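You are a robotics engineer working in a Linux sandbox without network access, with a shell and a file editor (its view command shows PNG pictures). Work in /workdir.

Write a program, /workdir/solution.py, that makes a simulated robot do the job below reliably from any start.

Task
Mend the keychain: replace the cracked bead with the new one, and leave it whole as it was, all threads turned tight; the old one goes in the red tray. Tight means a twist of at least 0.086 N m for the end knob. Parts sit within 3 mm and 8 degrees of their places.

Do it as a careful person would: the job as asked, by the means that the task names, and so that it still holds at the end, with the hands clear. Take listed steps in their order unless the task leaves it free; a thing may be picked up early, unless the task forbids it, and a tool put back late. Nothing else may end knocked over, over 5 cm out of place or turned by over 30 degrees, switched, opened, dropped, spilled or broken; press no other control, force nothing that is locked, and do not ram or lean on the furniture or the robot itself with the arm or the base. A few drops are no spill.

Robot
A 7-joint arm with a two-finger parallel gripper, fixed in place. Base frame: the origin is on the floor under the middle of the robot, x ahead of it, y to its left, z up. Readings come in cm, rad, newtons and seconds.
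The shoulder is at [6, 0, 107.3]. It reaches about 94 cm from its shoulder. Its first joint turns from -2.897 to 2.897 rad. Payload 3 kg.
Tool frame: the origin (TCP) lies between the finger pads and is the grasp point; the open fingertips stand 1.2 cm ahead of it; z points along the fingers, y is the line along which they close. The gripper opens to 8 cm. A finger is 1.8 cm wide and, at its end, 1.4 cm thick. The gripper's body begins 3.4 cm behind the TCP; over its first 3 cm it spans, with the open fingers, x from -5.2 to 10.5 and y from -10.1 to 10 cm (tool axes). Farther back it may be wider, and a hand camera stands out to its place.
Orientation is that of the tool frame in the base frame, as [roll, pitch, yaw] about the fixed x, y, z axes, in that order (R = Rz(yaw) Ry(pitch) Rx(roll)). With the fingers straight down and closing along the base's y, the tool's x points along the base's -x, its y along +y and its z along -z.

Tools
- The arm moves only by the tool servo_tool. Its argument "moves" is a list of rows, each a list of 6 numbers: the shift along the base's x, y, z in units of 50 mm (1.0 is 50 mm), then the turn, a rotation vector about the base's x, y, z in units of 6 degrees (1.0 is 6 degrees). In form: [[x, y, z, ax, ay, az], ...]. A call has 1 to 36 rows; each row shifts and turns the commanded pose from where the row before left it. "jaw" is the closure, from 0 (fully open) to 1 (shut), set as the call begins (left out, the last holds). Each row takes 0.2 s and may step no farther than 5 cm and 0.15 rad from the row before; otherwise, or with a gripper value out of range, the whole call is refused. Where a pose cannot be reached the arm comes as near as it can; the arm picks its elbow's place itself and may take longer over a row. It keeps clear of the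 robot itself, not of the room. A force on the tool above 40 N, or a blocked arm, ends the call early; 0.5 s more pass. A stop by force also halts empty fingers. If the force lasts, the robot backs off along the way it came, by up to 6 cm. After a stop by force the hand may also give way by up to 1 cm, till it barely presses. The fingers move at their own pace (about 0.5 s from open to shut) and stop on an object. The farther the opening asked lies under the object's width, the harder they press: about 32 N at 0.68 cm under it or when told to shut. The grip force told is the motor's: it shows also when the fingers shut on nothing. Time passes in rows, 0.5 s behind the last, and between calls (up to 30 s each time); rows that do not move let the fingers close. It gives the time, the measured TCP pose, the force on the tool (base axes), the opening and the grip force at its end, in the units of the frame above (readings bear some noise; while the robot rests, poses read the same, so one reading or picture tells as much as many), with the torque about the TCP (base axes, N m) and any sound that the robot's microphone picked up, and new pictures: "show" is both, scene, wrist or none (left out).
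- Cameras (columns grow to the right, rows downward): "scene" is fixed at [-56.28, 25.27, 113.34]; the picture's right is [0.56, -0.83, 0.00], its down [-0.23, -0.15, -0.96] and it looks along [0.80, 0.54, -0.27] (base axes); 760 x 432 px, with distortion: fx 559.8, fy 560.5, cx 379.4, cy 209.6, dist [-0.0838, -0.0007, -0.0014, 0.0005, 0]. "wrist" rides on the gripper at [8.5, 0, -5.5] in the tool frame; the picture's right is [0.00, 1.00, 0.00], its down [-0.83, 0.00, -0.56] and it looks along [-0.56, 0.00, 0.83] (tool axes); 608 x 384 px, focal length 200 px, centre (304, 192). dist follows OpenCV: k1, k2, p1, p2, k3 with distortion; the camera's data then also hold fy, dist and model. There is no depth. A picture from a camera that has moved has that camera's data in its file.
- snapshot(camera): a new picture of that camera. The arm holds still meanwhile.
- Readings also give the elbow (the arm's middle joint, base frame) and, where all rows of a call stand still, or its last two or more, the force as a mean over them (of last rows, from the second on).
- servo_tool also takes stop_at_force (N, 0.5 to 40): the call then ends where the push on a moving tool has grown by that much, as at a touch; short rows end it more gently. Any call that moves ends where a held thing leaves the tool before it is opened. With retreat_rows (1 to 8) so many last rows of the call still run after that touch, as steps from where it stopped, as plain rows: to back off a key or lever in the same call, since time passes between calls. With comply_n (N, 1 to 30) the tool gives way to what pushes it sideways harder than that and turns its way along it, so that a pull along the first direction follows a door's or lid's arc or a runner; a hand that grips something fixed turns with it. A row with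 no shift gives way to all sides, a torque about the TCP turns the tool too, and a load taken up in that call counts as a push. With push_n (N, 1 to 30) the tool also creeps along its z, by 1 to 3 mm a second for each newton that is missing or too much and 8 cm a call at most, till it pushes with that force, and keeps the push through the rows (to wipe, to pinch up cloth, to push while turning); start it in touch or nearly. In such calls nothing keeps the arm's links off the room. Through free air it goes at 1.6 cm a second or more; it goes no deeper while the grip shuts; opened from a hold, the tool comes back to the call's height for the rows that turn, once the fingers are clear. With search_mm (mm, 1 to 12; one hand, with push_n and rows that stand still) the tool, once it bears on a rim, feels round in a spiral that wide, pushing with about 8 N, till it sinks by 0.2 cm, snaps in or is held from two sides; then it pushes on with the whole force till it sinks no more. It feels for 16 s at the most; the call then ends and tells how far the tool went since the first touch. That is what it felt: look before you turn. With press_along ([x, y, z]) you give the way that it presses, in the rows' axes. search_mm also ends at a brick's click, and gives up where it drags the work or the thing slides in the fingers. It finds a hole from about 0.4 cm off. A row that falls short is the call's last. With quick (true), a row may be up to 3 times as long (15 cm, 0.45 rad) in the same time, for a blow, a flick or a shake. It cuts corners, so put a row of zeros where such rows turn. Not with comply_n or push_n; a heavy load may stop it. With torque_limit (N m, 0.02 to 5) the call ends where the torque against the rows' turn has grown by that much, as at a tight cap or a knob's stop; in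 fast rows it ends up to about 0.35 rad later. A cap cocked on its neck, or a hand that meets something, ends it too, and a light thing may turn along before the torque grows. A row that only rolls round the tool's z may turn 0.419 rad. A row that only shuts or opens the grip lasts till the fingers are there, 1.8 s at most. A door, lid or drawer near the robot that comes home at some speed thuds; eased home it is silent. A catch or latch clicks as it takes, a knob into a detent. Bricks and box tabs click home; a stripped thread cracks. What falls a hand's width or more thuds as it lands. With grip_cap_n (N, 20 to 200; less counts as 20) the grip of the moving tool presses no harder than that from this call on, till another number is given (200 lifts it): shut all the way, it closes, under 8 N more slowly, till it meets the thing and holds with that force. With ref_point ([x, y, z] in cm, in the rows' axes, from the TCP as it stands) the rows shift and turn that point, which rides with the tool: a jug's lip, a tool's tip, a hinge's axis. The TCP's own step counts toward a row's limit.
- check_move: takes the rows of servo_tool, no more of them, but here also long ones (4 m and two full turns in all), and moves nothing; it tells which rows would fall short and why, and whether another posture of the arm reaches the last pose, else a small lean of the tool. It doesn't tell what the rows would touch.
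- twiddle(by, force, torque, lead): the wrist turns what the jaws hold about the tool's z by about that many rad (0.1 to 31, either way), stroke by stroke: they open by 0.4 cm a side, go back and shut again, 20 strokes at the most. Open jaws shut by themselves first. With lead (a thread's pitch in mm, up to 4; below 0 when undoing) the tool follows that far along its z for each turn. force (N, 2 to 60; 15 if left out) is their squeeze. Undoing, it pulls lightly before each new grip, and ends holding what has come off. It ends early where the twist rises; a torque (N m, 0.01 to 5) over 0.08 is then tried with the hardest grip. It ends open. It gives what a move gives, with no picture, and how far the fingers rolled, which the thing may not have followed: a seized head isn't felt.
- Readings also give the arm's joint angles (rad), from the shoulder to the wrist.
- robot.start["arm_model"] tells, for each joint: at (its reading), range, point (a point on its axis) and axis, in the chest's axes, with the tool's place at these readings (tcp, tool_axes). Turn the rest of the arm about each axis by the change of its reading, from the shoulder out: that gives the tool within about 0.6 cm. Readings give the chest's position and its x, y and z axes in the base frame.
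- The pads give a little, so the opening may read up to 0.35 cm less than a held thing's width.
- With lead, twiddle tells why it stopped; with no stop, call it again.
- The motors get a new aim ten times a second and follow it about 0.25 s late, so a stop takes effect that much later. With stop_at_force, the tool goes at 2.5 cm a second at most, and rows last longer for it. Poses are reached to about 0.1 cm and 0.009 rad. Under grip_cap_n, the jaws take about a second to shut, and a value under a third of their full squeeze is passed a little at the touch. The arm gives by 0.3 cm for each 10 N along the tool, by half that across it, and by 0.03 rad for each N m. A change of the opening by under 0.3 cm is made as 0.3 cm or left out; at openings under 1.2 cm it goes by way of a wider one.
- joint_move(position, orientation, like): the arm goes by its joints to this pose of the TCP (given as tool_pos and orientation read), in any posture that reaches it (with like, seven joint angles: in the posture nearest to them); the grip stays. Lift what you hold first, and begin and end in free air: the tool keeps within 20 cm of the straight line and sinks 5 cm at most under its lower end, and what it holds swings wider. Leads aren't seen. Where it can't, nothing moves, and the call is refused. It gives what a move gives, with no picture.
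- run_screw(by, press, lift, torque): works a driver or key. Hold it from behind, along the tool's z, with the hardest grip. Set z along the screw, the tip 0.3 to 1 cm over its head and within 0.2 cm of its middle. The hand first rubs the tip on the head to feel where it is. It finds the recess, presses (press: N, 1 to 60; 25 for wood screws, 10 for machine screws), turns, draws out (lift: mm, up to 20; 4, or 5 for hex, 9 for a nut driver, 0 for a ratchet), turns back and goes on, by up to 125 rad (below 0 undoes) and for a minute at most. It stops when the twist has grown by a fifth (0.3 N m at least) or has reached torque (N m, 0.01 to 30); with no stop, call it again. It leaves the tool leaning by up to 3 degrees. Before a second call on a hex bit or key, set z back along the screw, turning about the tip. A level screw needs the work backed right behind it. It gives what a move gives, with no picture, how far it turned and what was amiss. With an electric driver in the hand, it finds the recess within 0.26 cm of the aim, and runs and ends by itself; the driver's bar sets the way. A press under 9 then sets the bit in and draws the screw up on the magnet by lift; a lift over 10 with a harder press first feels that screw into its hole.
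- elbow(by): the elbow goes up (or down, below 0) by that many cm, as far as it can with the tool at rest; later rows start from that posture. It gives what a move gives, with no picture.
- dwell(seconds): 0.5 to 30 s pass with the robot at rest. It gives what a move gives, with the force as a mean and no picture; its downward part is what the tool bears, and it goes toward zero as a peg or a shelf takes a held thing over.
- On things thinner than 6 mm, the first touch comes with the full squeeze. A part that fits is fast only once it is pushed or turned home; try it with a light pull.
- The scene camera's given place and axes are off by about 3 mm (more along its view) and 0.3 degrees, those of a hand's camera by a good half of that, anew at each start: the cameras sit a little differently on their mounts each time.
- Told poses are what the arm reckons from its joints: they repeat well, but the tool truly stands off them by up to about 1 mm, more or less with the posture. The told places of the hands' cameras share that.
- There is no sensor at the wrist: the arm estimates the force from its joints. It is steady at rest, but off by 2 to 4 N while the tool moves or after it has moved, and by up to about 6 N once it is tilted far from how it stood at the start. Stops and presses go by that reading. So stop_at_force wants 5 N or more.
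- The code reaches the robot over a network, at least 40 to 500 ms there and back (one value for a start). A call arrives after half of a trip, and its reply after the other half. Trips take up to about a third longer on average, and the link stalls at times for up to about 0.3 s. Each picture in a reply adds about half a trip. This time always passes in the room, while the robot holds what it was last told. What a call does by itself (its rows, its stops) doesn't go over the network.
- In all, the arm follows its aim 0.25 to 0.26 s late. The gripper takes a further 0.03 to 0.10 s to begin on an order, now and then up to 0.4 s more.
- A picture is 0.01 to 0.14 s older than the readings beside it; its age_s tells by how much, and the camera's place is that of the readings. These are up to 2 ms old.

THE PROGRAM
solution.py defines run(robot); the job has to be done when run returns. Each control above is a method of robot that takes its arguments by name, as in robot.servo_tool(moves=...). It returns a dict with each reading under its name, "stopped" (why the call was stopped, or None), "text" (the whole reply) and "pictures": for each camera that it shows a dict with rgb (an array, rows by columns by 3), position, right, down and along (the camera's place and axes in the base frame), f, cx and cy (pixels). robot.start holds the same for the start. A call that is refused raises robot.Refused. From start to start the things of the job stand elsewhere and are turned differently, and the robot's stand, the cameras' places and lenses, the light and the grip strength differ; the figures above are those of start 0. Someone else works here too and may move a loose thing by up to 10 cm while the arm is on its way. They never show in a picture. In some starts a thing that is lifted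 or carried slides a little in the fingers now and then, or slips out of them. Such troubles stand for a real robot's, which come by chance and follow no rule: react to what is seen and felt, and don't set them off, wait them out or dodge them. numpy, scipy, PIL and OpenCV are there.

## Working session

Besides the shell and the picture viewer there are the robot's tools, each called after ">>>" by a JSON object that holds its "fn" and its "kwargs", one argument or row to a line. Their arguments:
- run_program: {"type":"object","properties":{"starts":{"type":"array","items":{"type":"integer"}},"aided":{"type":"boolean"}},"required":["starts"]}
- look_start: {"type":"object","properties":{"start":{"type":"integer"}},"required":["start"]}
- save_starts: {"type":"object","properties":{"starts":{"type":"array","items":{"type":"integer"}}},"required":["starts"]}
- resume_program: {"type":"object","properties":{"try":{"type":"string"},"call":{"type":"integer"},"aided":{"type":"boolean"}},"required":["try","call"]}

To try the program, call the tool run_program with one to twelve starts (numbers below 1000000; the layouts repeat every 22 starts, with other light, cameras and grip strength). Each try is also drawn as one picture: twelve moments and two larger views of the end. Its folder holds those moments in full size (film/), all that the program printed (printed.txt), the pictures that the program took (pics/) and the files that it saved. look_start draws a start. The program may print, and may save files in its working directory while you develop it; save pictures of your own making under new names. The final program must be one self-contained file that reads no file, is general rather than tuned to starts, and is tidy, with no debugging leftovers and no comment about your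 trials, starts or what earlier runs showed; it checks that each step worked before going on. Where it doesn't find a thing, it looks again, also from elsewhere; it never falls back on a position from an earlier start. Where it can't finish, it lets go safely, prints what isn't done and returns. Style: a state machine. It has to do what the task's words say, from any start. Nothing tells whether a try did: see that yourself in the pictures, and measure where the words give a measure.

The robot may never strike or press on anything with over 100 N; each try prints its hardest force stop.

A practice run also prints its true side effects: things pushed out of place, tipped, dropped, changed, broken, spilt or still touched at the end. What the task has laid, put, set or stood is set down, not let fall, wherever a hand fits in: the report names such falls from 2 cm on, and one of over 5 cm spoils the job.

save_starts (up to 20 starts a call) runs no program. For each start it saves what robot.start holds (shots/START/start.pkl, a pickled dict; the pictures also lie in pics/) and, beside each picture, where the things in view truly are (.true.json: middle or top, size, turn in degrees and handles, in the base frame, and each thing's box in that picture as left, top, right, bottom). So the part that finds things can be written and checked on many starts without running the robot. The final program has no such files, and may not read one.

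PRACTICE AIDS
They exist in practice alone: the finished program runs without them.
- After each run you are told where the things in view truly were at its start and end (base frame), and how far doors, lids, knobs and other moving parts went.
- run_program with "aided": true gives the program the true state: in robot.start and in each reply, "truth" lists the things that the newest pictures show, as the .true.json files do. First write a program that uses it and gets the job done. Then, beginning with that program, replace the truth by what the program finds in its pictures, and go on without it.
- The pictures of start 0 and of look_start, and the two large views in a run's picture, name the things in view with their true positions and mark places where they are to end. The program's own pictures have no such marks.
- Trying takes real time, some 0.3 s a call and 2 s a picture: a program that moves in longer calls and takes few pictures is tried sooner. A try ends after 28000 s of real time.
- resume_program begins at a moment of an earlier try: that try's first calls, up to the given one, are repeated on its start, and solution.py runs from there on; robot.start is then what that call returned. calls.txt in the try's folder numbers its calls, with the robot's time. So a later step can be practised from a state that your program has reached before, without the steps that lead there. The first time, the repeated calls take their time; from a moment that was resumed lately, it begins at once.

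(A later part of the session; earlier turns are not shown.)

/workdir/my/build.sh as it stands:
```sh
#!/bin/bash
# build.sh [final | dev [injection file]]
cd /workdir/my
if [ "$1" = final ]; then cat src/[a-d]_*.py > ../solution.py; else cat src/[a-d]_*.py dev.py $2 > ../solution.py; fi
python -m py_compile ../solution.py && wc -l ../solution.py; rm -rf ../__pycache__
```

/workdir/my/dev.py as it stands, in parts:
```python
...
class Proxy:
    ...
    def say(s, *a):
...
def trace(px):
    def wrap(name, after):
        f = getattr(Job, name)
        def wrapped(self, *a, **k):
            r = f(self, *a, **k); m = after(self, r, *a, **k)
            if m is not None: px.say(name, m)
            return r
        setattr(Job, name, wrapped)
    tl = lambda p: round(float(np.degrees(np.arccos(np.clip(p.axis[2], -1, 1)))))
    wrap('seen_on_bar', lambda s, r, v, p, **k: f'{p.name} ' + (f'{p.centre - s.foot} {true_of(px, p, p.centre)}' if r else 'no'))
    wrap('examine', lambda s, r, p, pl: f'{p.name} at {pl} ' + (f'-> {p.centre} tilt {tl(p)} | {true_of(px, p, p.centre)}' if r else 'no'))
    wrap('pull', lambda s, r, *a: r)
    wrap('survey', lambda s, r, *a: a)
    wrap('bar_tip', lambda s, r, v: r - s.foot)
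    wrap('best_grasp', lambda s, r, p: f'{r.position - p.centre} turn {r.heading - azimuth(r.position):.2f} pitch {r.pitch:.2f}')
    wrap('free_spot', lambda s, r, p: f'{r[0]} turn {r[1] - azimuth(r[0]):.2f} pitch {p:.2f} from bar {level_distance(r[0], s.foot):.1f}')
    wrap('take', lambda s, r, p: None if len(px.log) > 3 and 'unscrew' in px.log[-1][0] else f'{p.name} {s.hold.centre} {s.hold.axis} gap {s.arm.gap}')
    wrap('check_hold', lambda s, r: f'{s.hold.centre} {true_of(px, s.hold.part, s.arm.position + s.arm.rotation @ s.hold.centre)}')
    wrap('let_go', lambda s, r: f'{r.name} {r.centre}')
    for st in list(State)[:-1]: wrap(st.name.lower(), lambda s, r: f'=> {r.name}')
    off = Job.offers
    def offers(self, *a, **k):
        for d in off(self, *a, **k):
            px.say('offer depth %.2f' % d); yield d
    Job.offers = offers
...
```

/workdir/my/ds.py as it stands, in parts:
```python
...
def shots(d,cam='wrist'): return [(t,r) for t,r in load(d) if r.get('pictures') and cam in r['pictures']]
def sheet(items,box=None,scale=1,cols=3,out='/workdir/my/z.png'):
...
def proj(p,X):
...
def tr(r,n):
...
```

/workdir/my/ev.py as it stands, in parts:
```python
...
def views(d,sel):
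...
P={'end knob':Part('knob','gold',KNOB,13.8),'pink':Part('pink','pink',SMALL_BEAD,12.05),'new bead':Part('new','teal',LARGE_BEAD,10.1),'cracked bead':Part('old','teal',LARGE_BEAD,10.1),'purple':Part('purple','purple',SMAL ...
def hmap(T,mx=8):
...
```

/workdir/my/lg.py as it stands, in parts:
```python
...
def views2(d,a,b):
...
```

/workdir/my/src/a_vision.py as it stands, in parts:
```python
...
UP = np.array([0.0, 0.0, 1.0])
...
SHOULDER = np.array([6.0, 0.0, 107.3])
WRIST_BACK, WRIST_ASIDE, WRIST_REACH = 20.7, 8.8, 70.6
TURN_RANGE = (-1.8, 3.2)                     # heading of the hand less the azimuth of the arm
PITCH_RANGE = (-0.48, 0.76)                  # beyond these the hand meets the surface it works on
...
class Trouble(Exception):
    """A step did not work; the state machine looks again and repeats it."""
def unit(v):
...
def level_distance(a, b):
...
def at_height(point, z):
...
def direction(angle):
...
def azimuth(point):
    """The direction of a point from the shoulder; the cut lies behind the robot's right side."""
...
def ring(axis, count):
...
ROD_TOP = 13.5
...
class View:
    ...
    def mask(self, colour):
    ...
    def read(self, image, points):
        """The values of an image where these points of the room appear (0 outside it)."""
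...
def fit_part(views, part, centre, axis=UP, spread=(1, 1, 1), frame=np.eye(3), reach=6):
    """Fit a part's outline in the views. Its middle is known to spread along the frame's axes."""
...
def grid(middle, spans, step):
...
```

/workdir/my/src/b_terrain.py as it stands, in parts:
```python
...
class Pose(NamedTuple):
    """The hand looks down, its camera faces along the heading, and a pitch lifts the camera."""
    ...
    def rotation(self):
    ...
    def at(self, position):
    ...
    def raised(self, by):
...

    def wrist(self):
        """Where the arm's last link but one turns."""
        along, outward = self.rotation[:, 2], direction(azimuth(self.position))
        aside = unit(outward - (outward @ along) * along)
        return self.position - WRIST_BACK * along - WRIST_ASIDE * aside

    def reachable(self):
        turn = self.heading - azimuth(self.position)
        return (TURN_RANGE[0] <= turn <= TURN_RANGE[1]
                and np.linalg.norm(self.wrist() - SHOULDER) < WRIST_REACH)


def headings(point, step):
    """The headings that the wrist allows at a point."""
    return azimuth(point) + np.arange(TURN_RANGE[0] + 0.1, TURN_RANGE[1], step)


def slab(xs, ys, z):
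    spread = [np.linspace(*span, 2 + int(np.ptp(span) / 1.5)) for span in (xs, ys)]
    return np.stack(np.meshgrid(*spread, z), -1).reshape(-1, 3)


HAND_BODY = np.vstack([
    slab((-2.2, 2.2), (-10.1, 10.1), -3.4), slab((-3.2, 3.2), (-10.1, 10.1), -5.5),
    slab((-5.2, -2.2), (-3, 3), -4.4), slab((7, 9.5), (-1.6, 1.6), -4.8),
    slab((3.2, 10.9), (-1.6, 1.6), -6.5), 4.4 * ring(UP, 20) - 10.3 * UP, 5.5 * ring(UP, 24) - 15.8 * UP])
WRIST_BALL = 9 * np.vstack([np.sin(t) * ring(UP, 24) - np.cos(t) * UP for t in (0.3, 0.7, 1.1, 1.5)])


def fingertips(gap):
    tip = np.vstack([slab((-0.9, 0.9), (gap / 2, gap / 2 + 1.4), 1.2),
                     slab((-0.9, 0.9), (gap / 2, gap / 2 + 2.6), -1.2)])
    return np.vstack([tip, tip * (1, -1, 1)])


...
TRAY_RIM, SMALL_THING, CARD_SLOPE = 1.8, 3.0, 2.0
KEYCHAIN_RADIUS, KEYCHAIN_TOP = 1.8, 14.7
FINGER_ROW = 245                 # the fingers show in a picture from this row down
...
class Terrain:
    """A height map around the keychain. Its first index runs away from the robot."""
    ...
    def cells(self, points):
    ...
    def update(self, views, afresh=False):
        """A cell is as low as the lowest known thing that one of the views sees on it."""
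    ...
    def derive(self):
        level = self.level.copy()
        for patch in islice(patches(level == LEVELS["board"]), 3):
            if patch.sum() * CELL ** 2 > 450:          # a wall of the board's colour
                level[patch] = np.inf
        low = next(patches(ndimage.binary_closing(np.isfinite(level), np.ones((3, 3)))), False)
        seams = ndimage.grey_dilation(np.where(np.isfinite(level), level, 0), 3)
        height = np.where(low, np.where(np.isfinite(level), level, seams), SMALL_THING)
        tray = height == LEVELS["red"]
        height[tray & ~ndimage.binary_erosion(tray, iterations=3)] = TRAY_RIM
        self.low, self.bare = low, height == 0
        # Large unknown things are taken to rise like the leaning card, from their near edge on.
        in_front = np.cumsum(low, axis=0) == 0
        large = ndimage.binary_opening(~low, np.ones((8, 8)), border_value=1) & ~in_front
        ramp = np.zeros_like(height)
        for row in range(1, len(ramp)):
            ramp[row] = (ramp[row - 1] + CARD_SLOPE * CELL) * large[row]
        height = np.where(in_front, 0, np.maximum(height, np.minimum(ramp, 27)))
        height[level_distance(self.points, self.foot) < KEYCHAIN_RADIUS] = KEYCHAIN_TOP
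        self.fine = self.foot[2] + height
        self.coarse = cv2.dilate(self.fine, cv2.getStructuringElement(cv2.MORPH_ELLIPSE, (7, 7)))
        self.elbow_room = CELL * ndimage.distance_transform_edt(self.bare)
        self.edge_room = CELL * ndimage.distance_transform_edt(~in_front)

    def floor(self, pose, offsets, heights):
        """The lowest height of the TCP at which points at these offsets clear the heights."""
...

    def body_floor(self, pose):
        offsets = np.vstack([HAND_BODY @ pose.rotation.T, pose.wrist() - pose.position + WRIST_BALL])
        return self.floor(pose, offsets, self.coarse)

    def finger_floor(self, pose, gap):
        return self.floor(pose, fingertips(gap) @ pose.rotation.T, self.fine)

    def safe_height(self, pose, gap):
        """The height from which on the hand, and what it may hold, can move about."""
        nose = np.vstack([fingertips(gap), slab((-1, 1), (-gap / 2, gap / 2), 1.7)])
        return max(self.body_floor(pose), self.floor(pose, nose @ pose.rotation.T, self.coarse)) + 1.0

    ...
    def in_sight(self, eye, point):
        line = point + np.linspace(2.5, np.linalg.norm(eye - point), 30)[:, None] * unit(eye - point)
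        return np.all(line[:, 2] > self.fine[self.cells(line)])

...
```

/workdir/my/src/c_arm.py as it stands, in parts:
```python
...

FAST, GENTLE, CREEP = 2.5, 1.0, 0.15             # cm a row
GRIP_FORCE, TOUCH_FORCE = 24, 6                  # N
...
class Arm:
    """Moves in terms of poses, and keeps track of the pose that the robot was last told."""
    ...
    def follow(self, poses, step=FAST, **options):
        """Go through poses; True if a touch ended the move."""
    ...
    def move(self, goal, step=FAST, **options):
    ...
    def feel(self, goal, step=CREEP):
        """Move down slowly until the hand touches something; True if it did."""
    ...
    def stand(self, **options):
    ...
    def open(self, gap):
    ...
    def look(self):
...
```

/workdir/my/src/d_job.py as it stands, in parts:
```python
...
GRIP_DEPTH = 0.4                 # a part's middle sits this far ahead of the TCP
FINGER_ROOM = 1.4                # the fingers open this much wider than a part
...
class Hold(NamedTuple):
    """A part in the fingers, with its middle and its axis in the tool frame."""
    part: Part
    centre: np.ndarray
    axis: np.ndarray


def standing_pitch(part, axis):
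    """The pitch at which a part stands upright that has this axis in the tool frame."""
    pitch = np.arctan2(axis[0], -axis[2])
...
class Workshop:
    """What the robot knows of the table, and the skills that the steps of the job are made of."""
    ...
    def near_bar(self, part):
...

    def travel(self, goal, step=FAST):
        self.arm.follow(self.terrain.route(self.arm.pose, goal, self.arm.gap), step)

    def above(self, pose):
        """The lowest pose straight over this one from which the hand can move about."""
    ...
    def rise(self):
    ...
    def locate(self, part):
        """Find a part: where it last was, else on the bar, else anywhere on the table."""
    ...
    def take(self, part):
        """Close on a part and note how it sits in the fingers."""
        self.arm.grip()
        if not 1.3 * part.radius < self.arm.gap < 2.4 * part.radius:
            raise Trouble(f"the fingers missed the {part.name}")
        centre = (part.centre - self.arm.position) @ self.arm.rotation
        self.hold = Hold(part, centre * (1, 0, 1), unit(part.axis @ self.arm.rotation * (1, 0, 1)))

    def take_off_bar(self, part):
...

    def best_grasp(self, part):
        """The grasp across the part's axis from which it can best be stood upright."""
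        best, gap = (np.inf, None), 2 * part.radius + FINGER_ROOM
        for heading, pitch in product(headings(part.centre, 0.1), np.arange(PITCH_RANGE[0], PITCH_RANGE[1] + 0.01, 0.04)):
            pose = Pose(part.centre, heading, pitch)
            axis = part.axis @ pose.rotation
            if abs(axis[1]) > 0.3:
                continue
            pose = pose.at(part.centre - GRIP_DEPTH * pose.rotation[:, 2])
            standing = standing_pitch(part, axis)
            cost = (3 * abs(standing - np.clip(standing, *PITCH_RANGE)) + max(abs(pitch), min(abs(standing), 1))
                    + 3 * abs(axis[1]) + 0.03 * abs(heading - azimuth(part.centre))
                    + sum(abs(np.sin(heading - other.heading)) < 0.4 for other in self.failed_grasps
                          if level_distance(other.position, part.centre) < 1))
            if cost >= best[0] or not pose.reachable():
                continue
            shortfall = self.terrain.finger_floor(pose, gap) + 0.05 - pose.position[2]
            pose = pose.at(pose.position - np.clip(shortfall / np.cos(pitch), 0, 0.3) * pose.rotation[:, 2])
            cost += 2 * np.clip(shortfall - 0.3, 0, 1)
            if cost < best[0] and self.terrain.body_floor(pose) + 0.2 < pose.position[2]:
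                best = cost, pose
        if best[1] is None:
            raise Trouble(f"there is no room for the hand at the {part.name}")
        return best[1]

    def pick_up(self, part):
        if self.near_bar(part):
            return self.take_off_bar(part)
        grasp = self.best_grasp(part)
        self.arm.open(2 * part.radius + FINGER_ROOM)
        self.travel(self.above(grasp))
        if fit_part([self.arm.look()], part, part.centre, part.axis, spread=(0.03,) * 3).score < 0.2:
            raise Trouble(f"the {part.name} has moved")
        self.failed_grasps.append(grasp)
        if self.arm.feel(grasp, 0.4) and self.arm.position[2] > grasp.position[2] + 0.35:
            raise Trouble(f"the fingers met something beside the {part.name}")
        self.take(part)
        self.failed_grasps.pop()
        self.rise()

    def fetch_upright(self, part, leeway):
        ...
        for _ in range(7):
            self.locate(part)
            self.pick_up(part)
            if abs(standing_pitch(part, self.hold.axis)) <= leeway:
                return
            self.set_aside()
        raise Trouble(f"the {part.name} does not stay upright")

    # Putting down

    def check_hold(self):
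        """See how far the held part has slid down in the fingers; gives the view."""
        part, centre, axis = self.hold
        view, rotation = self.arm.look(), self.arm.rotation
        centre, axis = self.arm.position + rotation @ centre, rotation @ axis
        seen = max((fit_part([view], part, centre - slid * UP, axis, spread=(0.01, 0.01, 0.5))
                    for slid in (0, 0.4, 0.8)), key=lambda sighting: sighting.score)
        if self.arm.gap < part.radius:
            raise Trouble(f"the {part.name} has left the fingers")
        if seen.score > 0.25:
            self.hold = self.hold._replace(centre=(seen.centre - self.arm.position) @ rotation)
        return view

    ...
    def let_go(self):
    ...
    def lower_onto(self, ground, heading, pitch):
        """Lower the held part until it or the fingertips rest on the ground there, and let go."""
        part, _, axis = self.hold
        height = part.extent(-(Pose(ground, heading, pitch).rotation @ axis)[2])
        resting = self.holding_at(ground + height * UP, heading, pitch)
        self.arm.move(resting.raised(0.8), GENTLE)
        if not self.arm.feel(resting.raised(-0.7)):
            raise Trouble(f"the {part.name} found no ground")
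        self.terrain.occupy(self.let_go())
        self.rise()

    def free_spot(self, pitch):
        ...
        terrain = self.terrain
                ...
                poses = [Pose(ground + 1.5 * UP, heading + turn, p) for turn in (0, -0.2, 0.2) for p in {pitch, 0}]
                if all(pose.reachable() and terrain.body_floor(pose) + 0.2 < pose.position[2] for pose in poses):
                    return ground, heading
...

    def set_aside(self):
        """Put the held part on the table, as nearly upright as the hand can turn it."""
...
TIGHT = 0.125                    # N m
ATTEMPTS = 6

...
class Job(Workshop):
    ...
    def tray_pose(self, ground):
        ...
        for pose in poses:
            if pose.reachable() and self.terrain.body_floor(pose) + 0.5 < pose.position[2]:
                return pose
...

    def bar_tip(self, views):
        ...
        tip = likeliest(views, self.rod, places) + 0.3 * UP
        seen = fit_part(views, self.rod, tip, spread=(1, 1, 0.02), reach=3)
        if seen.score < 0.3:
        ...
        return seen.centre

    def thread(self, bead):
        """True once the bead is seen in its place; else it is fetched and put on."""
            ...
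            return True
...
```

View /workdir/my/z.png

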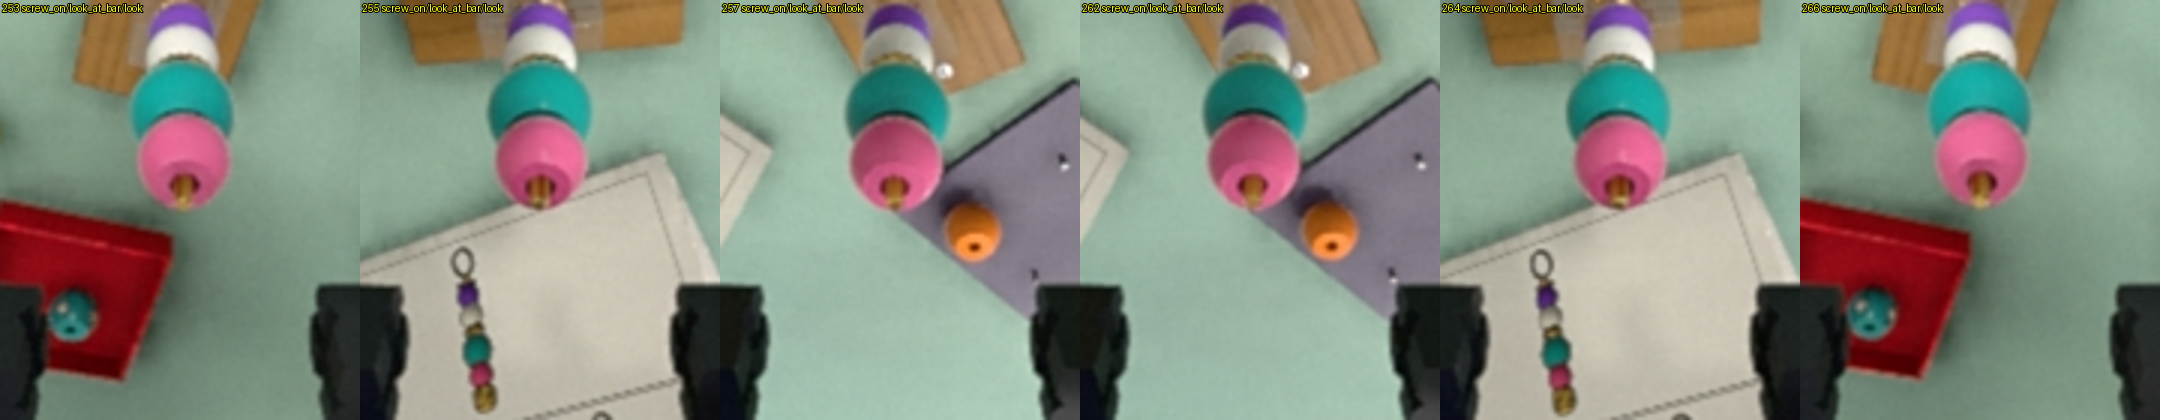

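```bash
cd /workdir/my/src; python - <<'E'
s=open('b_terrain.py').read()
old=s[s.index('def slab('):s.index('def fingertips')]
s=s.replace(old,'''def slab(xs, ys, z):
    spread = [np.linspace(*span, 2 + int(np.ptp(span) / 1.2)) for span in (xs, ys)]
    return np.stack(np.meshgrid(*spread, z), -1).reshape(-1, 3)


HAND_BODY = np.vstack([
    slab((-2.2, 2.2), (-10.1, 10.1), -3.4), slab((-3.2, 3.2), (-10.1, 10.1), (-5.5, -10)),
    slab((-5.2, -2.2), (-3, 3), (-4.4, -9)),
    slab((7, 9.5), (-1.6, 1.6), -4.8), slab((3.2, 10.9), (-1.6, 1.6), (-6.5, -9)),
    4.4 * ring(UP, 24) - 10.3 * UP, 5.5 * ring(UP, 30) - 15.8 * UP])
WRIST_BALL = 9 * np.vstack([np.sin(t) * ring(UP, 40) - np.cos(t) * UP for t in (0.3, 0.6, 0.9, 1.2, 1.5)])


''')
s=s.replace('''    def reachable(self):''','''    def body(self):
        """Points on the hand and the wrist, without the fingers, from the TCP."""
        return np.vstack([HAND_BODY @ self.rotation.T, self.wrist() - self.position + WRIST_BALL])

    def reachable(self):''')
s=s.replace('KEYCHAIN_RADIUS, KEYCHAIN_TOP = 1.8, 14.7','KEYCHAIN_RADIUS, KEYCHAIN_TOP = 1.3, 14.7')
old=s[s.index("        height[level_distance(self.points, self.foot) < KEYCHAIN_RADIUS]"):s.index("        self.elbow_room")]
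s=s.replace(old,'''        from_bar = level_distance(self.points, self.foot)
        self.fine = self.foot[2] + np.where(from_bar < KEYCHAIN_RADIUS + 0.4, KEYCHAIN_TOP, height)
        self.around = self.foot[2] + cv2.dilate(height, cv2.getStructuringElement(cv2.MORPH_ELLIPSE, (7, 7)))
        self.coarse = np.where(from_bar < KEYCHAIN_RADIUS + 1.7, self.foot[2] + KEYCHAIN_TOP, self.around)
''')
old=s[s.index("    def body_floor"):s.index("    def finger_floor")]
s=s.replace(old,'''    def room(self, pose):
        """How far the hand's body stays from the keychain; below 0 if it meets anything."""
        body = pose.body()
        if self.floor(pose, body, self.around) + 0.2 > pose.position[2]:
            return -1.0
        low = body[pose.position[2] + body[:, 2] < self.foot[2] + KEYCHAIN_TOP + 0.5]
        return level_distance(pose.position + low, self.foot).min(initial=99) - KEYCHAIN_RADIUS

''')
s=s.replace("return max(self.body_floor(pose), self.floor(pose, nose @ pose.rotation.T, self.coarse)) + 1.0","return self.floor(pose, np.vstack([pose.body(), nose @ pose.rotation.T]), self.coarse) + 1.0")
open('b_terrain.py','w').write(s)

s=open('c_arm.py').read()
s=s.replace("FAST, GENTLE, CREEP = 2.5, 1.0, 0.15             # cm a row","FAST, CARRY, GENTLE, CREEP = 2.5, 1.5, 1.0, 0.15 # cm a row")
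open('c_arm.py','w').write(s)

s=open('d_job.py').read()
s=s.replace('''    def travel(self, goal, step=FAST):
        self.arm.follow(self.terrain.route(self.arm.pose, goal, self.arm.gap), step)
''','''    def travel(self, goal):
        route = self.terrain.route(self.arm.pose, goal, self.arm.gap)
        self.arm.follow(route, CARRY if self.hold else FAST)
''')
s=s.replace('''        self.hold = Hold(part, centre * (1, 0, 1), unit(part.axis @ self.arm.rotation * (1, 0, 1)))''','''        self.hold = Hold(part, centre * (1, 0, 1), part.axis @ self.arm.rotation)''')
old=s[s.index("    def best_grasp("):s.index("    # Putting down")]
s=s.replace(old,'''    def best_grasp(self, part):
        """The grasp that has room and from which the part can best be stood upright."""
        def awkwardness(pose):
            axis = part.axis @ pose.rotation
            standing = standing_pitch(part, axis)
            failed = sum(abs(np.sin(pose.heading - other.heading)) < 0.3 for other in self.failed_grasps
                         if level_distance(other.position, part.centre) < 1.2)
            return (2 * abs(standing - np.clip(standing, *PITCH_RANGE)) + 4 * abs(axis[1]) + 1.5 * failed
                    + max(abs(pose.pitch), min(abs(standing), 1))
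                    + 0.03 * abs(pose.heading - azimuth(part.centre)))

        pitches = np.arange(PITCH_RANGE[0], PITCH_RANGE[1] + 0.01, 0.04)
        poses = [Pose(part.centre, *angles) for angles in product(headings(part.centre, 0.1), pitches)]
        best_cost, best = np.inf, None
        for least, pose in sorted(zip(map(awkwardness, poses), poses), key=lambda pair: pair[0]):
            if least >= best_cost:
                break
            sideways, _, along = pose.rotation.T
            for shift in (0, -0.3, 0.3):
                grasp = pose.at(part.centre - GRIP_DEPTH * along + shift * sideways)
                lift = self.terrain.finger_floor(grasp, 2 * part.radius + FINGER_ROOM) + 0.05 - grasp.position[2]
                grasp = grasp.at(grasp.position + np.clip(lift, 0, 0.25) * along / along[2])
                cost = least + abs(shift) + 2 * np.clip(lift - 0.25, 0, 2)
                if cost < best_cost and grasp.reachable():
                    room = self.terrain.room(grasp)
                    cost += np.inf if room < 0.2 else max(1.5 - room, 0)
                    if cost < best_cost:
                        best_cost, best = cost, grasp
        if best is None:
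            raise Trouble(f"there is no room for the hand at the {part.name}")
        return best

    def pick_up(self, part):
        if self.near_bar(part):
            return self.take_off_bar(part)
        arm, grasp = self.arm, self.best_grasp(part)
        arm.open(2 * part.radius + FINGER_ROOM)
        self.travel(self.above(grasp))
        self.failed_grasps.append(grasp)
        if arm.position[2] > grasp.position[2] + 5 and arm.feel(grasp.raised(4), GENTLE):
            raise Trouble(f"the hand met something over the {part.name}")
        view = arm.look()
        if (self.terrain.in_sight(view.eye, part.centre)
                and fit_part([view], part, part.centre, part.axis, spread=(0.03,) * 3).score < 0.2):
            raise Trouble(f"the {part.name} has moved")
        if arm.feel(grasp, 0.4):
            if arm.position[2] > grasp.position[2] + 1.1:
                raise Trouble(f"the fingers met something beside the {part.name}")
            arm.move(arm.pose.raised(0.1))
        self.take(part)
        self.rise()
        self.failed_grasps.pop()

    def fetch_upright(self, part, leeway):
        """Get a part well into the fingers, so that it stands upright at a pitch within the leeway."""
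        for _ in range(8):
            self.locate(part)
            self.pick_up(part)
            _, centre, axis = self.hold
            if abs(standing_pitch(part, axis)) <= leeway and abs(axis[1]) < 0.1 and centre[2] < 0.9:
                return
            self.set_aside()
        raise Trouble(f"the {part.name} does not stay upright")

''')
s=s.replace("if all(pose.reachable() and terrain.body_floor(pose) + 0.2 < pose.position[2] for pose in poses):","if all(pose.reachable() and terrain.room(pose) > 2 for pose in poses):")
s=s.replace("if pose.reachable() and self.terrain.body_floor(pose) + 0.5 < pose.position[2]:","if pose.reachable() and self.terrain.room(pose.raised(-0.3)) > 1.5:")
old=s[s.index("        seen = fit_part(views, self.rod"):s.index("    def thread(self")]
s=s.replace(old,'''        tip = fit_part(views, self.rod, tip, spread=(0.1, 0.1, 0.02), reach=3).centre
        stub = grid(tip - 0.3 * UP, (0.05, 0.05, 0.2), 0.1)
        if np.median([view.read(view.mask("gold"), stub).mean() for view in views]) < 0.3:
            raise Trouble("the bar's tip is not to be seen")
        return tip

''')
s=s.replace('ATTEMPTS = 6','ATTEMPTS = 8')
open('d_job.py','w').write(s)
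E
cd ..; cat >> dev.py <<'E'
_grip = Arm.grip
def grip(self, force=GRIP_FORCE):
    if force == 20 and self.robot.truth:
        self.look(); self.robot.say('before twist', [t['yaw'] for t in self.robot.truth if t['name'] in ('end knob', 'keychain bar')])
    _grip(self, force)
Arm.grip = grip
E
cat > inj_drop.py <<'E'
ATTEMPTS = 40
def inject(px, job):
    rng = np.random.default_rng(int(abs(px.start['tool_pos'][0]) * 100) + SEED); left = {job.knob: 4, job.pink: 3, job.new: 3, job.cracked: 2}
    def drop(self):
        part = self.hold.part
        if not left[part]: return
        left[part] -= 1; T = self.terrain
        for _ in range(500):
            mode = rng.choice(['near', 'any', 'edge'], p=[.3, .3, .4])
            g = self.foot + rng.uniform(3.5, 7 if mode == 'near' else 26) * direction(rng.uniform(0, 7)); c = T.cells(g)
            if not T.low[c] or T.edge_room[c] < 9 or (mode == 'edge' and not 0.9 < T.elbow_room[c] < 1.6): continue
            tilt = rng.choice([0, .7, -.45]); p = Pose(at_height(g, T.fine[c] + 2.6), rng.choice(headings(g, .2)), tilt)
            if p.reachable() and T.room(p) > 0.5 and T.finger_floor(p, 3.6) < p.position[2] - .2: break
        self.travel(self.above(p)); self.arm.feel(p, 1); px.say('INJECT drop', part.name, mode, g - self.foot, tilt); self.arm.open(3.6); self.arm.stand(); self.arm.stand()
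        self.let_go(); self.rise(); raise Trouble('injected')
    for n in ('offers', 'tray_pose'):
        def mk(f):
            def w(self, *a, **k): drop(self); return f(self, *a, **k)
            return w
        setattr(Job, n, mk(getattr(Job, n)))
SEED = 1
E
./build.sh dev inj_drop.py; python - <<'E'
import sys; sys.path.insert(0,'.')
from lg import *
import time
W=Workshop.__new__(Workshop); W.failed_grasps=[]
V=views2('025_start0',10,18); W.foot=np.array([2,71.5,74.]); W.terrain=Terrain(W.foot,V[-1][2]); W.terrain.update([v for i,r,v in V]); k=P['end knob']
for c in ([4,67.3,75.1],[2,67.5,75.0],[2,75.5,75],[5,71.5,76.2],[4,69.8,76.2],[8,71.5,75],[2,78,75],[21,70,75.4],[16.8,67.3,75.4]):
  for ax in (UP,np.array([1.,0,0]),np.array([0,1.,0]),-UP):
    k.centre=np.array(c,float); k.axis=ax; t=time.time()
    try: g=W.best_grasp(k); print(c,ax,g.position-k.centre,'turn %.1f pitch %.2f room %.1f axy %.2f fl %.2f'%(g.heading-azimuth(g.position),g.pitch,W.terrain.room(g),(ax@g.rotation)[1],W.terrain.finger_floor(g,3.3)-g.position[2]),'%.1fs'%(time.time()-t))
    except Trouble: print(c,ax,'none')
E
```

```text
1433 ../solution.py
[4, 67.3, 75.1] [0. 0. 1.] [ 0.02 -0.56  0.43] turn 0.0 pitch -0.48 room 0.9 axy 0.00 fl -0.05 0.9s
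[4, 67.3, 75.1] [1. 0. 0.] [ 0.73 -0.07  0.33] turn -1.7 pitch 0.76 room 1.1 axy 0.10 fl 1.26 0.3s
[4, 67.3, 75.1] [0. 1. 0.] [ 0.02 -0.56  0.43] turn 0.0 pitch -0.48 room 0.9 axy -0.03 fl -0.05 0.3s
[4, 67.3, 75.1] [-0. -0. -1.] [ 0.02 -0.56  0.43] turn 0.0 pitch -0.48 room 0.9 axy 0.00 fl -0.05 0.4s
[2, 67.5, 75.0] [0. 0. 1.] [ 0.02 -0.31  0.6 ] turn 0.0 pitch -0.48 room 0.4 axy 0.00 fl 0.24 1.0s
[2, 67.5, 75.0] [1. 0. 0.] [ 0.51 -0.04  0.54] turn -1.7 pitch 0.76 room 0.2 axy 0.07 fl 14.65 0.6s
[2, 67.5, 75.0] [0. 1. 0.] [-0.01 -0.31  0.6 ] turn -0.1 pitch -0.48 room 0.4 axy 0.04 fl 0.24 0.5s
[2, 67.5, 75.0] [-0. -0. -1.] [ 0.02 -0.31  0.6 ] turn 0.0 pitch -0.48 room 0.4 axy 0.00 fl 0.24 0.6s
[2, 75.5, 75] [0. 0. 1.] [0.73 0.02 0.33] turn -1.6 pitch 0.76 room 0.3 axy 0.00 fl 14.86 1.0s
[2, 75.5, 75] [1. 0. 0.] [0.73 0.02 0.33] turn -1.6 pitch 0.76 room 0.3 axy -0.02 fl 14.86 0.6s
[2, 75.5, 75] [0. 1. 0.] [0.73 0.02 0.33] turn -1.6 pitch 0.76 room 0.3 axy 1.00 fl 14.86 0.9s
[2, 75.5, 75] [-0. -0. -1.] [0.73 0.02 0.33] turn -1.6 pitch 0.76 room 0.3 axy 0.00 fl 14.86 1.0s
[5, 71.5, 76.2] [0. 0. 1.] none
[5, 71.5, 76.2] [1. 0. 0.] none
[5, 71.5, 76.2] [0. 1. 0.] none
[5, 71.5, 76.2] [-0. -0. -1.] none
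[4, 69.8, 76.2] [0. 0. 1.] none
[4, 69.8, 76.2] [1. 0. 0.] none
[4, 69.8, 76.2] [0. 1. 0.] none
[4, 69.8, 76.2] [-0. -0. -1.] none
[8, 71.5, 75] [0. 0. 1.] [0.58 0.   0.47] turn 1.6 pitch -0.48 room 2.7 axy 0.00 fl 0.38 0.8s
[8, 71.5, 75] [1. 0. 0.] [0.58 0.   0.47] turn 1.6 pitch -0.48 room 2.7 axy 0.00 fl 0.38 0.1s
[8, 71.5, 75] [0. 1. 0.] [0.58 0.   0.47] turn 1.6 pitch -0.48 room 2.7 axy -1.00 fl 0.38 0.5s
[8, 71.5, 75] [-0. -0. -1.] [0.58 0.   0.47] turn 1.6 pitch -0.48 room 2.7 axy 0.00 fl 0.38 0.5s
[2, 78, 75] [0. 0. 1.] none
[2, 78, 75] [1. 0. 0.] none
[2, 78, 75] [0. 1. 0.] none
[2, 78, 75] [-0. -0. -1.] none
[21, 70, 75.4] [0. 0. 1.] [0.  0.  0.4] turn 0.0 pitch -0.00 room 7.5 axy 0.00 fl -0.20 0.0s
[21, 70, 75.4] [1. 0. 0.] [-0.05  0.03  0.53] turn 1.2 pitch -0.48 room 14.1 axy -0.55 fl -0.05 0.2s
[21, 70, 75.4] [0. 1. 0.] [0.   0.16 0.47] turn 0.2 pitch 0.32 room 7.6 axy 0.01 fl -0.05 0.0s
[21, 70, 75.4] [-0. -0. -1.] [-0.06 -0.27  0.53] turn 0.0 pitch -0.48 room 7.5 axy 0.00 fl -0.05 0.0s
[16.8, 67.3, 75.4] [0. 0. 1.] [0.  0.  0.4] turn 0.6 pitch -0.00 room 5.8 axy 0.00 fl -0.20 0.0s
[16.8, 67.3, 75.4] [1. 0. 0.] [0.45 0.01 0.56] turn -1.4 pitch 0.68 room 9.9 axy -0.01 fl 1.34 0.1s
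[16.8, 67.3, 75.4] [0. 1. 0.] [-0.04  0.31  0.6 ] turn 0.3 pitch 0.48 room 2.7 axy -0.14 fl 0.44 0.1s
[16.8, 67.3, 75.4] [-0. -0. -1.] [ 0.07 -0.27  0.53] turn 0.4 pitch -0.48 room 6.9 axy 0.00 fl -0.05 0.0s
```

```bash
cd /workdir; cat > my/t17.py <<'E'
from lg import *
it=[]
for d in RUNS[10:]+['003_start0','004_start0','005_start0','006_start0','007_start0','008_start0']:
    try: S=shots(d,'scene')
    except Exception: continue
    for t,r in S:
        p=r['pictures']['scene']; R=Rotation.from_euler('xyz',r['orientation']).as_matrix(); tp=np.array(r['tool_pos'])
        f=unit(np.array(p['position'])-tp)@R
        u,z=proj(p,tp+R@[0,0,-5])
        if f[0]<-0.6 and 60<u[0]<700 and 50<u[1]<380: it.append((z,d,t,f,u,p,R,tp))
it.sort(key=lambda x:x[0]); out=[]
for z,d,t,f,u,p,R,tp in it[:6]:
    print(d,t,round(float(z)),f)
    im=np.ascontiguousarray(cv2.resize(p['rgb'],None,fx=3,fy=3,interpolation=cv2.INTER_CUBIC))
    for y in range(-4,5):
        for zz in(-4.4,-9):
            q,_=proj(p,tp+R@[-5.2,y,zz]); c=np.array([p['cx'],p['cy']]); n=(q-c)/p['f']; q=c+(q-c)*(1-0.08*n@n)
            cv2.circle(im,tuple((q*3).astype(int)),2,(255,0,0) if y else(255,255,0),-1)
    c=(u*3).astype(int); out.append((t,cv2.getRectSubPix(im,(560,480),tuple(map(float,c)))))
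sheet(out,cols=3)
E
python my/t17.py
```

```text
014_start11 hover new bead 83 [-0.62 -0.69 -0.37]
```

View /workdir/my/z.png

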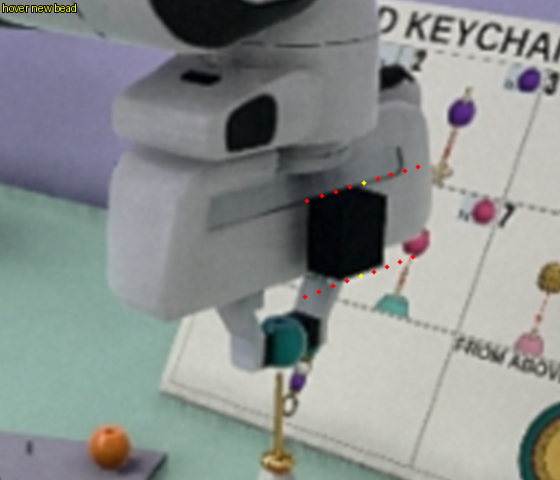

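```bash
cd /workdir/my/src; python - <<'E'
s=open('b_terrain.py').read()
s=s.replace("slab((-5.2, -2.2), (-3, 3), (-4.4, -9)),","slab((-5.2, -2.2), (-1.7, 1.7), (-4.4, -8.7)), slab((-2.5, 2.5), (-11, 0), (-12.5, -16)),")
old=s[s.index("def fingertips"):s.index("\n\n# -----",s.index("def fingertips"))]
s=s.replace(old,'''def fingers(gap):
    one = np.array([(x, gap / 2 + share * thickness, z) for x in (-0.9, 0, 0.9) for share in (0, 0.5, 1)
                    for z, thickness in ((1.2, 1.4), (-0.8, 1.6), (-2.8, 2.6))])
    return np.vstack([one, one * (1, -1, 1)])
''')
old=s[s.index("        from_bar = level_distance(self.points, self.foot)\n        self.fine"):s.index("        self.elbow_room")]
s=s.replace(old,'''        self.fine = self.foot[2] + height
        self.padded = cv2.dilate(self.fine, cv2.getStructuringElement(cv2.MORPH_ELLIPSE, (5, 5)))
        self.coarse = cv2.dilate(self.padded, np.ones((3, 3)))
        self.coarse[level_distance(self.points, self.foot) < KEYCHAIN_RADIUS + 1.7] = self.foot[2] + KEYCHAIN_TOP
''')
old=s[s.index("    def room("):s.index("    def safe_height")]
s=s.replace(old,'''    def room(self, pose, gap=4.0):
        """How far the hand stays from the keychain; below 0 if its body meets anything."""
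        body = pose.body()
        if self.floor(pose, body, self.padded) + 0.2 > pose.position[2]:
            return -1.0
        hand = pose.position + np.vstack([body, fingers(gap) @ pose.rotation.T])
        low = hand[hand[:, 2] < self.foot[2] + KEYCHAIN_TOP + 0.5]
        return level_distance(low, self.foot).min(initial=99) - KEYCHAIN_RADIUS

    def finger_floor(self, pose, gap):
        return self.floor(pose, fingers(gap) @ pose.rotation.T, self.fine)

''')
s=s.replace("fingertips(gap)","fingers(gap)")
s=s.replace("        return np.all(line[:, 2] > self.fine[self.cells(line)])","""        hidden = (level_distance(line, self.foot) < KEYCHAIN_RADIUS + 0.7) & (line[:, 2] < self.foot[2] + KEYCHAIN_TOP)
        return not np.any(hidden | (line[:, 2] < self.fine[self.cells(line)]))""")
open('b_terrain.py','w').write(s)

s=open('d_job.py').read()
old=s[s.index("        pitches = np.arange(PITCH_RANGE[0]"):s.index("        self.travel(self.above(grasp))")]
s=s.replace(old,'''        pitches = np.arange(*PITCH_RANGE, 0.08)
        poses = [Pose(part.centre, *angles) for angles in product(headings(part.centre, 0.15), pitches)]
        best_cost, best = np.inf, None
        for least, pose in sorted(zip(map(awkwardness, poses), poses), key=lambda pair: pair[0]):
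            # Where it is tight, the hand stands off the middle and a finger sweeps the part along.
            for forward, aside in product((0, -0.3, 0.3), (0, -1.2, 1.2, -2.4, 2.4)):
                cost = least + abs(forward) + (4 + abs(aside) if aside else 0)
                if cost >= best_cost:
                    continue
                gap = min(2 * (part.radius + abs(aside)) + FINGER_ROOM, 8)
                grasp = pose.at(part.centre + pose.rotation @ (forward, aside, -GRIP_DEPTH))
                lift, along = self.terrain.finger_floor(grasp, gap) + 0.05 - grasp.position[2], pose.rotation[:, 2]
                grasp = grasp.at(grasp.position + np.clip(lift, 0, 0.25) * along / along[2])
                cost += 2 * np.clip(lift - 0.25, 0, 2)
                if cost < best_cost and grasp.reachable():
                    room = self.terrain.room(grasp, gap)
                    cost += np.inf if room < 0.2 else max(1.5 - room, 0)
                    if cost < best_cost:
                        best_cost, best = cost, (grasp, gap)
        if best is None:
            raise Trouble(f"there is no room for the hand at the {part.name}")
        return best

    def pick_up(self, part):
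        if self.near_bar(part):
            return self.take_off_bar(part)
        arm, (grasp, gap) = self.arm, self.best_grasp(part)
        arm.open(gap)
''')
s=s.replace('''        self.hold = Hold(part, centre * (1, 0, 1), part.axis @ self.arm.rotation)''','''        axis = part.axis @ self.arm.rotation
        sure = abs(axis[1]) < 0.1 and abs(centre[1]) < 0.6 and centre[2] < 0.9
        self.hold = Hold(part, centre * (1, 0, 1), axis, sure)''')
s=s.replace('''    axis: np.ndarray


def standing_pitch''','''    axis: np.ndarray
    sure: bool                   # gripped squarely, so that it cannot have turned as the fingers shut


def standing_pitch''')
s=s.replace('''            _, centre, axis = self.hold
            if abs(standing_pitch(part, axis)) <= leeway and abs(axis[1]) < 0.1 and centre[2] < 0.9:''','''            if self.hold.sure and abs(standing_pitch(part, self.hold.axis)) <= leeway:''')
s=s.replace("part, centre, axis = self.hold","part, centre, axis, _ = self.hold").replace("part, _, axis = self.hold","part, _, axis, _ = self.hold")
open('d_job.py','w').write(s)
s=open('../dev.py').read()
s=s.replace("f'{r.position - p.centre} turn {r.heading - azimuth(r.position):.2f} pitch {r.pitch:.2f}'","f'{r[0].position - p.centre} turn {r[0].heading - azimuth(r[0].position):.2f} pitch {r[0].pitch:.2f} gap {r[1]:.1f} room {s.terrain.room(*r):.1f}'")
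open('../dev.py','w').write(s)
E
cd ..; ./build.sh dev inj_drop.py; nproc; cat > t18.py <<'E'
from ev import *
from multiprocessing import Pool
def setup(d):
    V=views(d,lambda t:t in('home','over','cal')); k=np.array(tr(V[-1][1],'pink')['centre'])-12.05*UP
    ov=[v for t,r,v in V if t!='cal']; W=Workshop.__new__(Workshop); W.failed_grasps=[]; W.foot=k; W.terrain=Terrain(k,ov[-1]); W.terrain.update(ov); return W
def one(a):
    d,u,v=a; W=WS[d]; T=W.terrain; p=W.foot+np.array([u,v])@T.frame; c=T.cells(p+0.9*ring(UP,8)); h=T.fine[c]
    if np.ptp(h)>.05 or h.max()>W.foot[2]+1.5 or np.hypot(u,v)<1.9: return 0
    k=P['end knob']; k.centre=at_height(p,h.max()+.95); k.axis=UP
    try: g,gap=W.best_grasp(k); return 1 if gap<3.5 else 2
    except Trouble: return 3
DS=['022_start15','022_start35','022_start29']; WS={d:setup(d) for d in DS}; it=[]
with Pool() as pool:
  for d in DS:
    A=[(d,u,v) for u in np.arange(-6,12,1.) for v in np.arange(-12,12.1,1.5)]; R=pool.map(one,A)
    im=cv2.resize(hmap(WS[d].terrain)[70:131,70:131],None,fx=9,fy=9,interpolation=0)
    for (d,u,v),r in zip(A,R):
        if r: cv2.circle(im,(int(274-v*18),int(274-u*18)),5,[0,(0,255,0),(255,255,255),(255,0,255)][r],-1)
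    it.append((d,im))
sheet(it)
E
time python t18.py
```

```text
1439 ../solution.py
2
real	1m46.946s
user	3m15.300s
sys	0m0.211s
```

View /workdir/my/z.png

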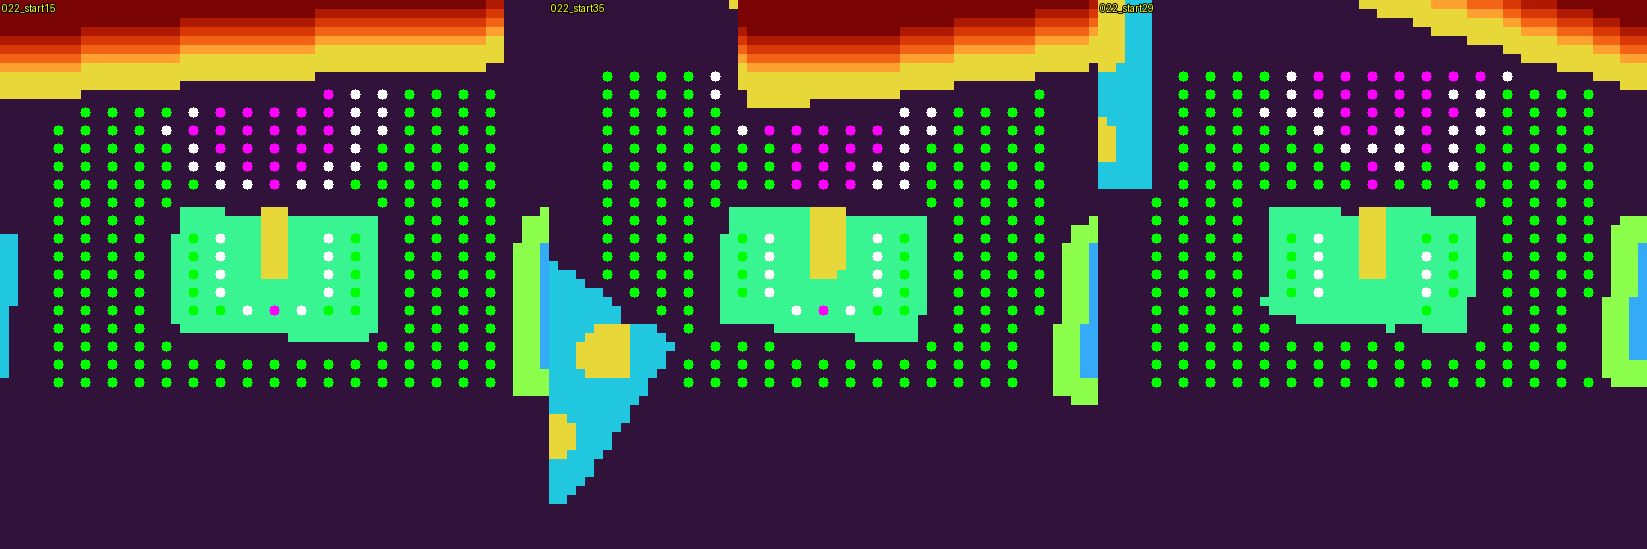

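```bash
cd /workdir/my/src; python - <<'E'
s=open('b_terrain.py').read()
import re
s=re.sub(r'WRIST_BALL = .*\n','WRIST_DRUM = np.vstack([5.8 * ring(UP, 24) + z * UP for z in np.linspace(-12, 12, 17)])\n',s)
old=s[s.index("    def wrist(self):"):s.index("\n\ndef headings")]
s=s.replace(old,'''    def wrist(self):
        """The middle and the axes of the joint that bends the hand against the forearm."""
        along, outward = self.rotation[:, 2], direction(azimuth(self.position))
        aside = unit(outward - (outward @ along) * along)
        middle = self.position - WRIST_BACK * along - WRIST_ASIDE * aside
        return middle, np.array([along, aside, np.cross(along, aside)])

    def body(self):
        """Points on the hand and the wrist, without the fingers, from the TCP."""
        middle, axes = self.wrist()
        return np.vstack([HAND_BODY @ self.rotation.T, middle - self.position + WRIST_DRUM @ axes])

    def reachable(self):
        turn = self.heading - azimuth(self.position)
        return (TURN_RANGE[0] <= turn <= TURN_RANGE[1]
                and np.linalg.norm(self.wrist()[0] - SHOULDER) < WRIST_REACH)
''')
s=s.replace("low = hand[hand[:, 2] < self.foot[2] + KEYCHAIN_TOP + 0.5]","low = hand[hand[:, 2] < self.foot[2] + ROD_TOP + 0.5]")
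s=s.replace('"""How far the hand stays from the keychain; below 0 if its body meets anything."""','"""How far the hand stays from the open keychain; below 0 if its body meets anything."""')
open('b_terrain.py','w').write(s)
E
cd ..; sed -i 's/for u in np.arange(-6,12,1.) for v in np.arange(-12,12.1,1.5)/for u in np.arange(4,12,1.) for v in np.arange(-6,6.1,1.5)/' t18.py; time python t18.py
```

```text
real	0m23.626s
user	0m41.935s
sys	0m0.170s
```

View /workdir/my/z.png

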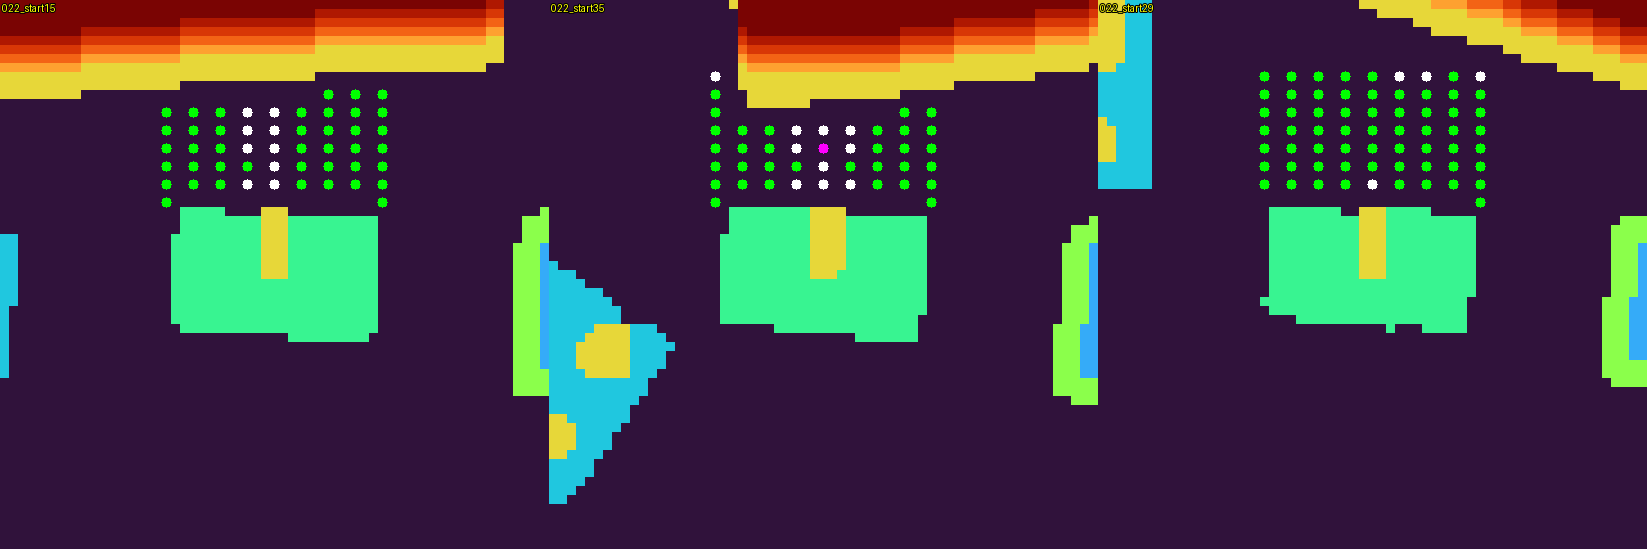

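```bash
cd /workdir/my; ./build.sh dev inj_drop.py
```

```text
1441 ../solution.py
```

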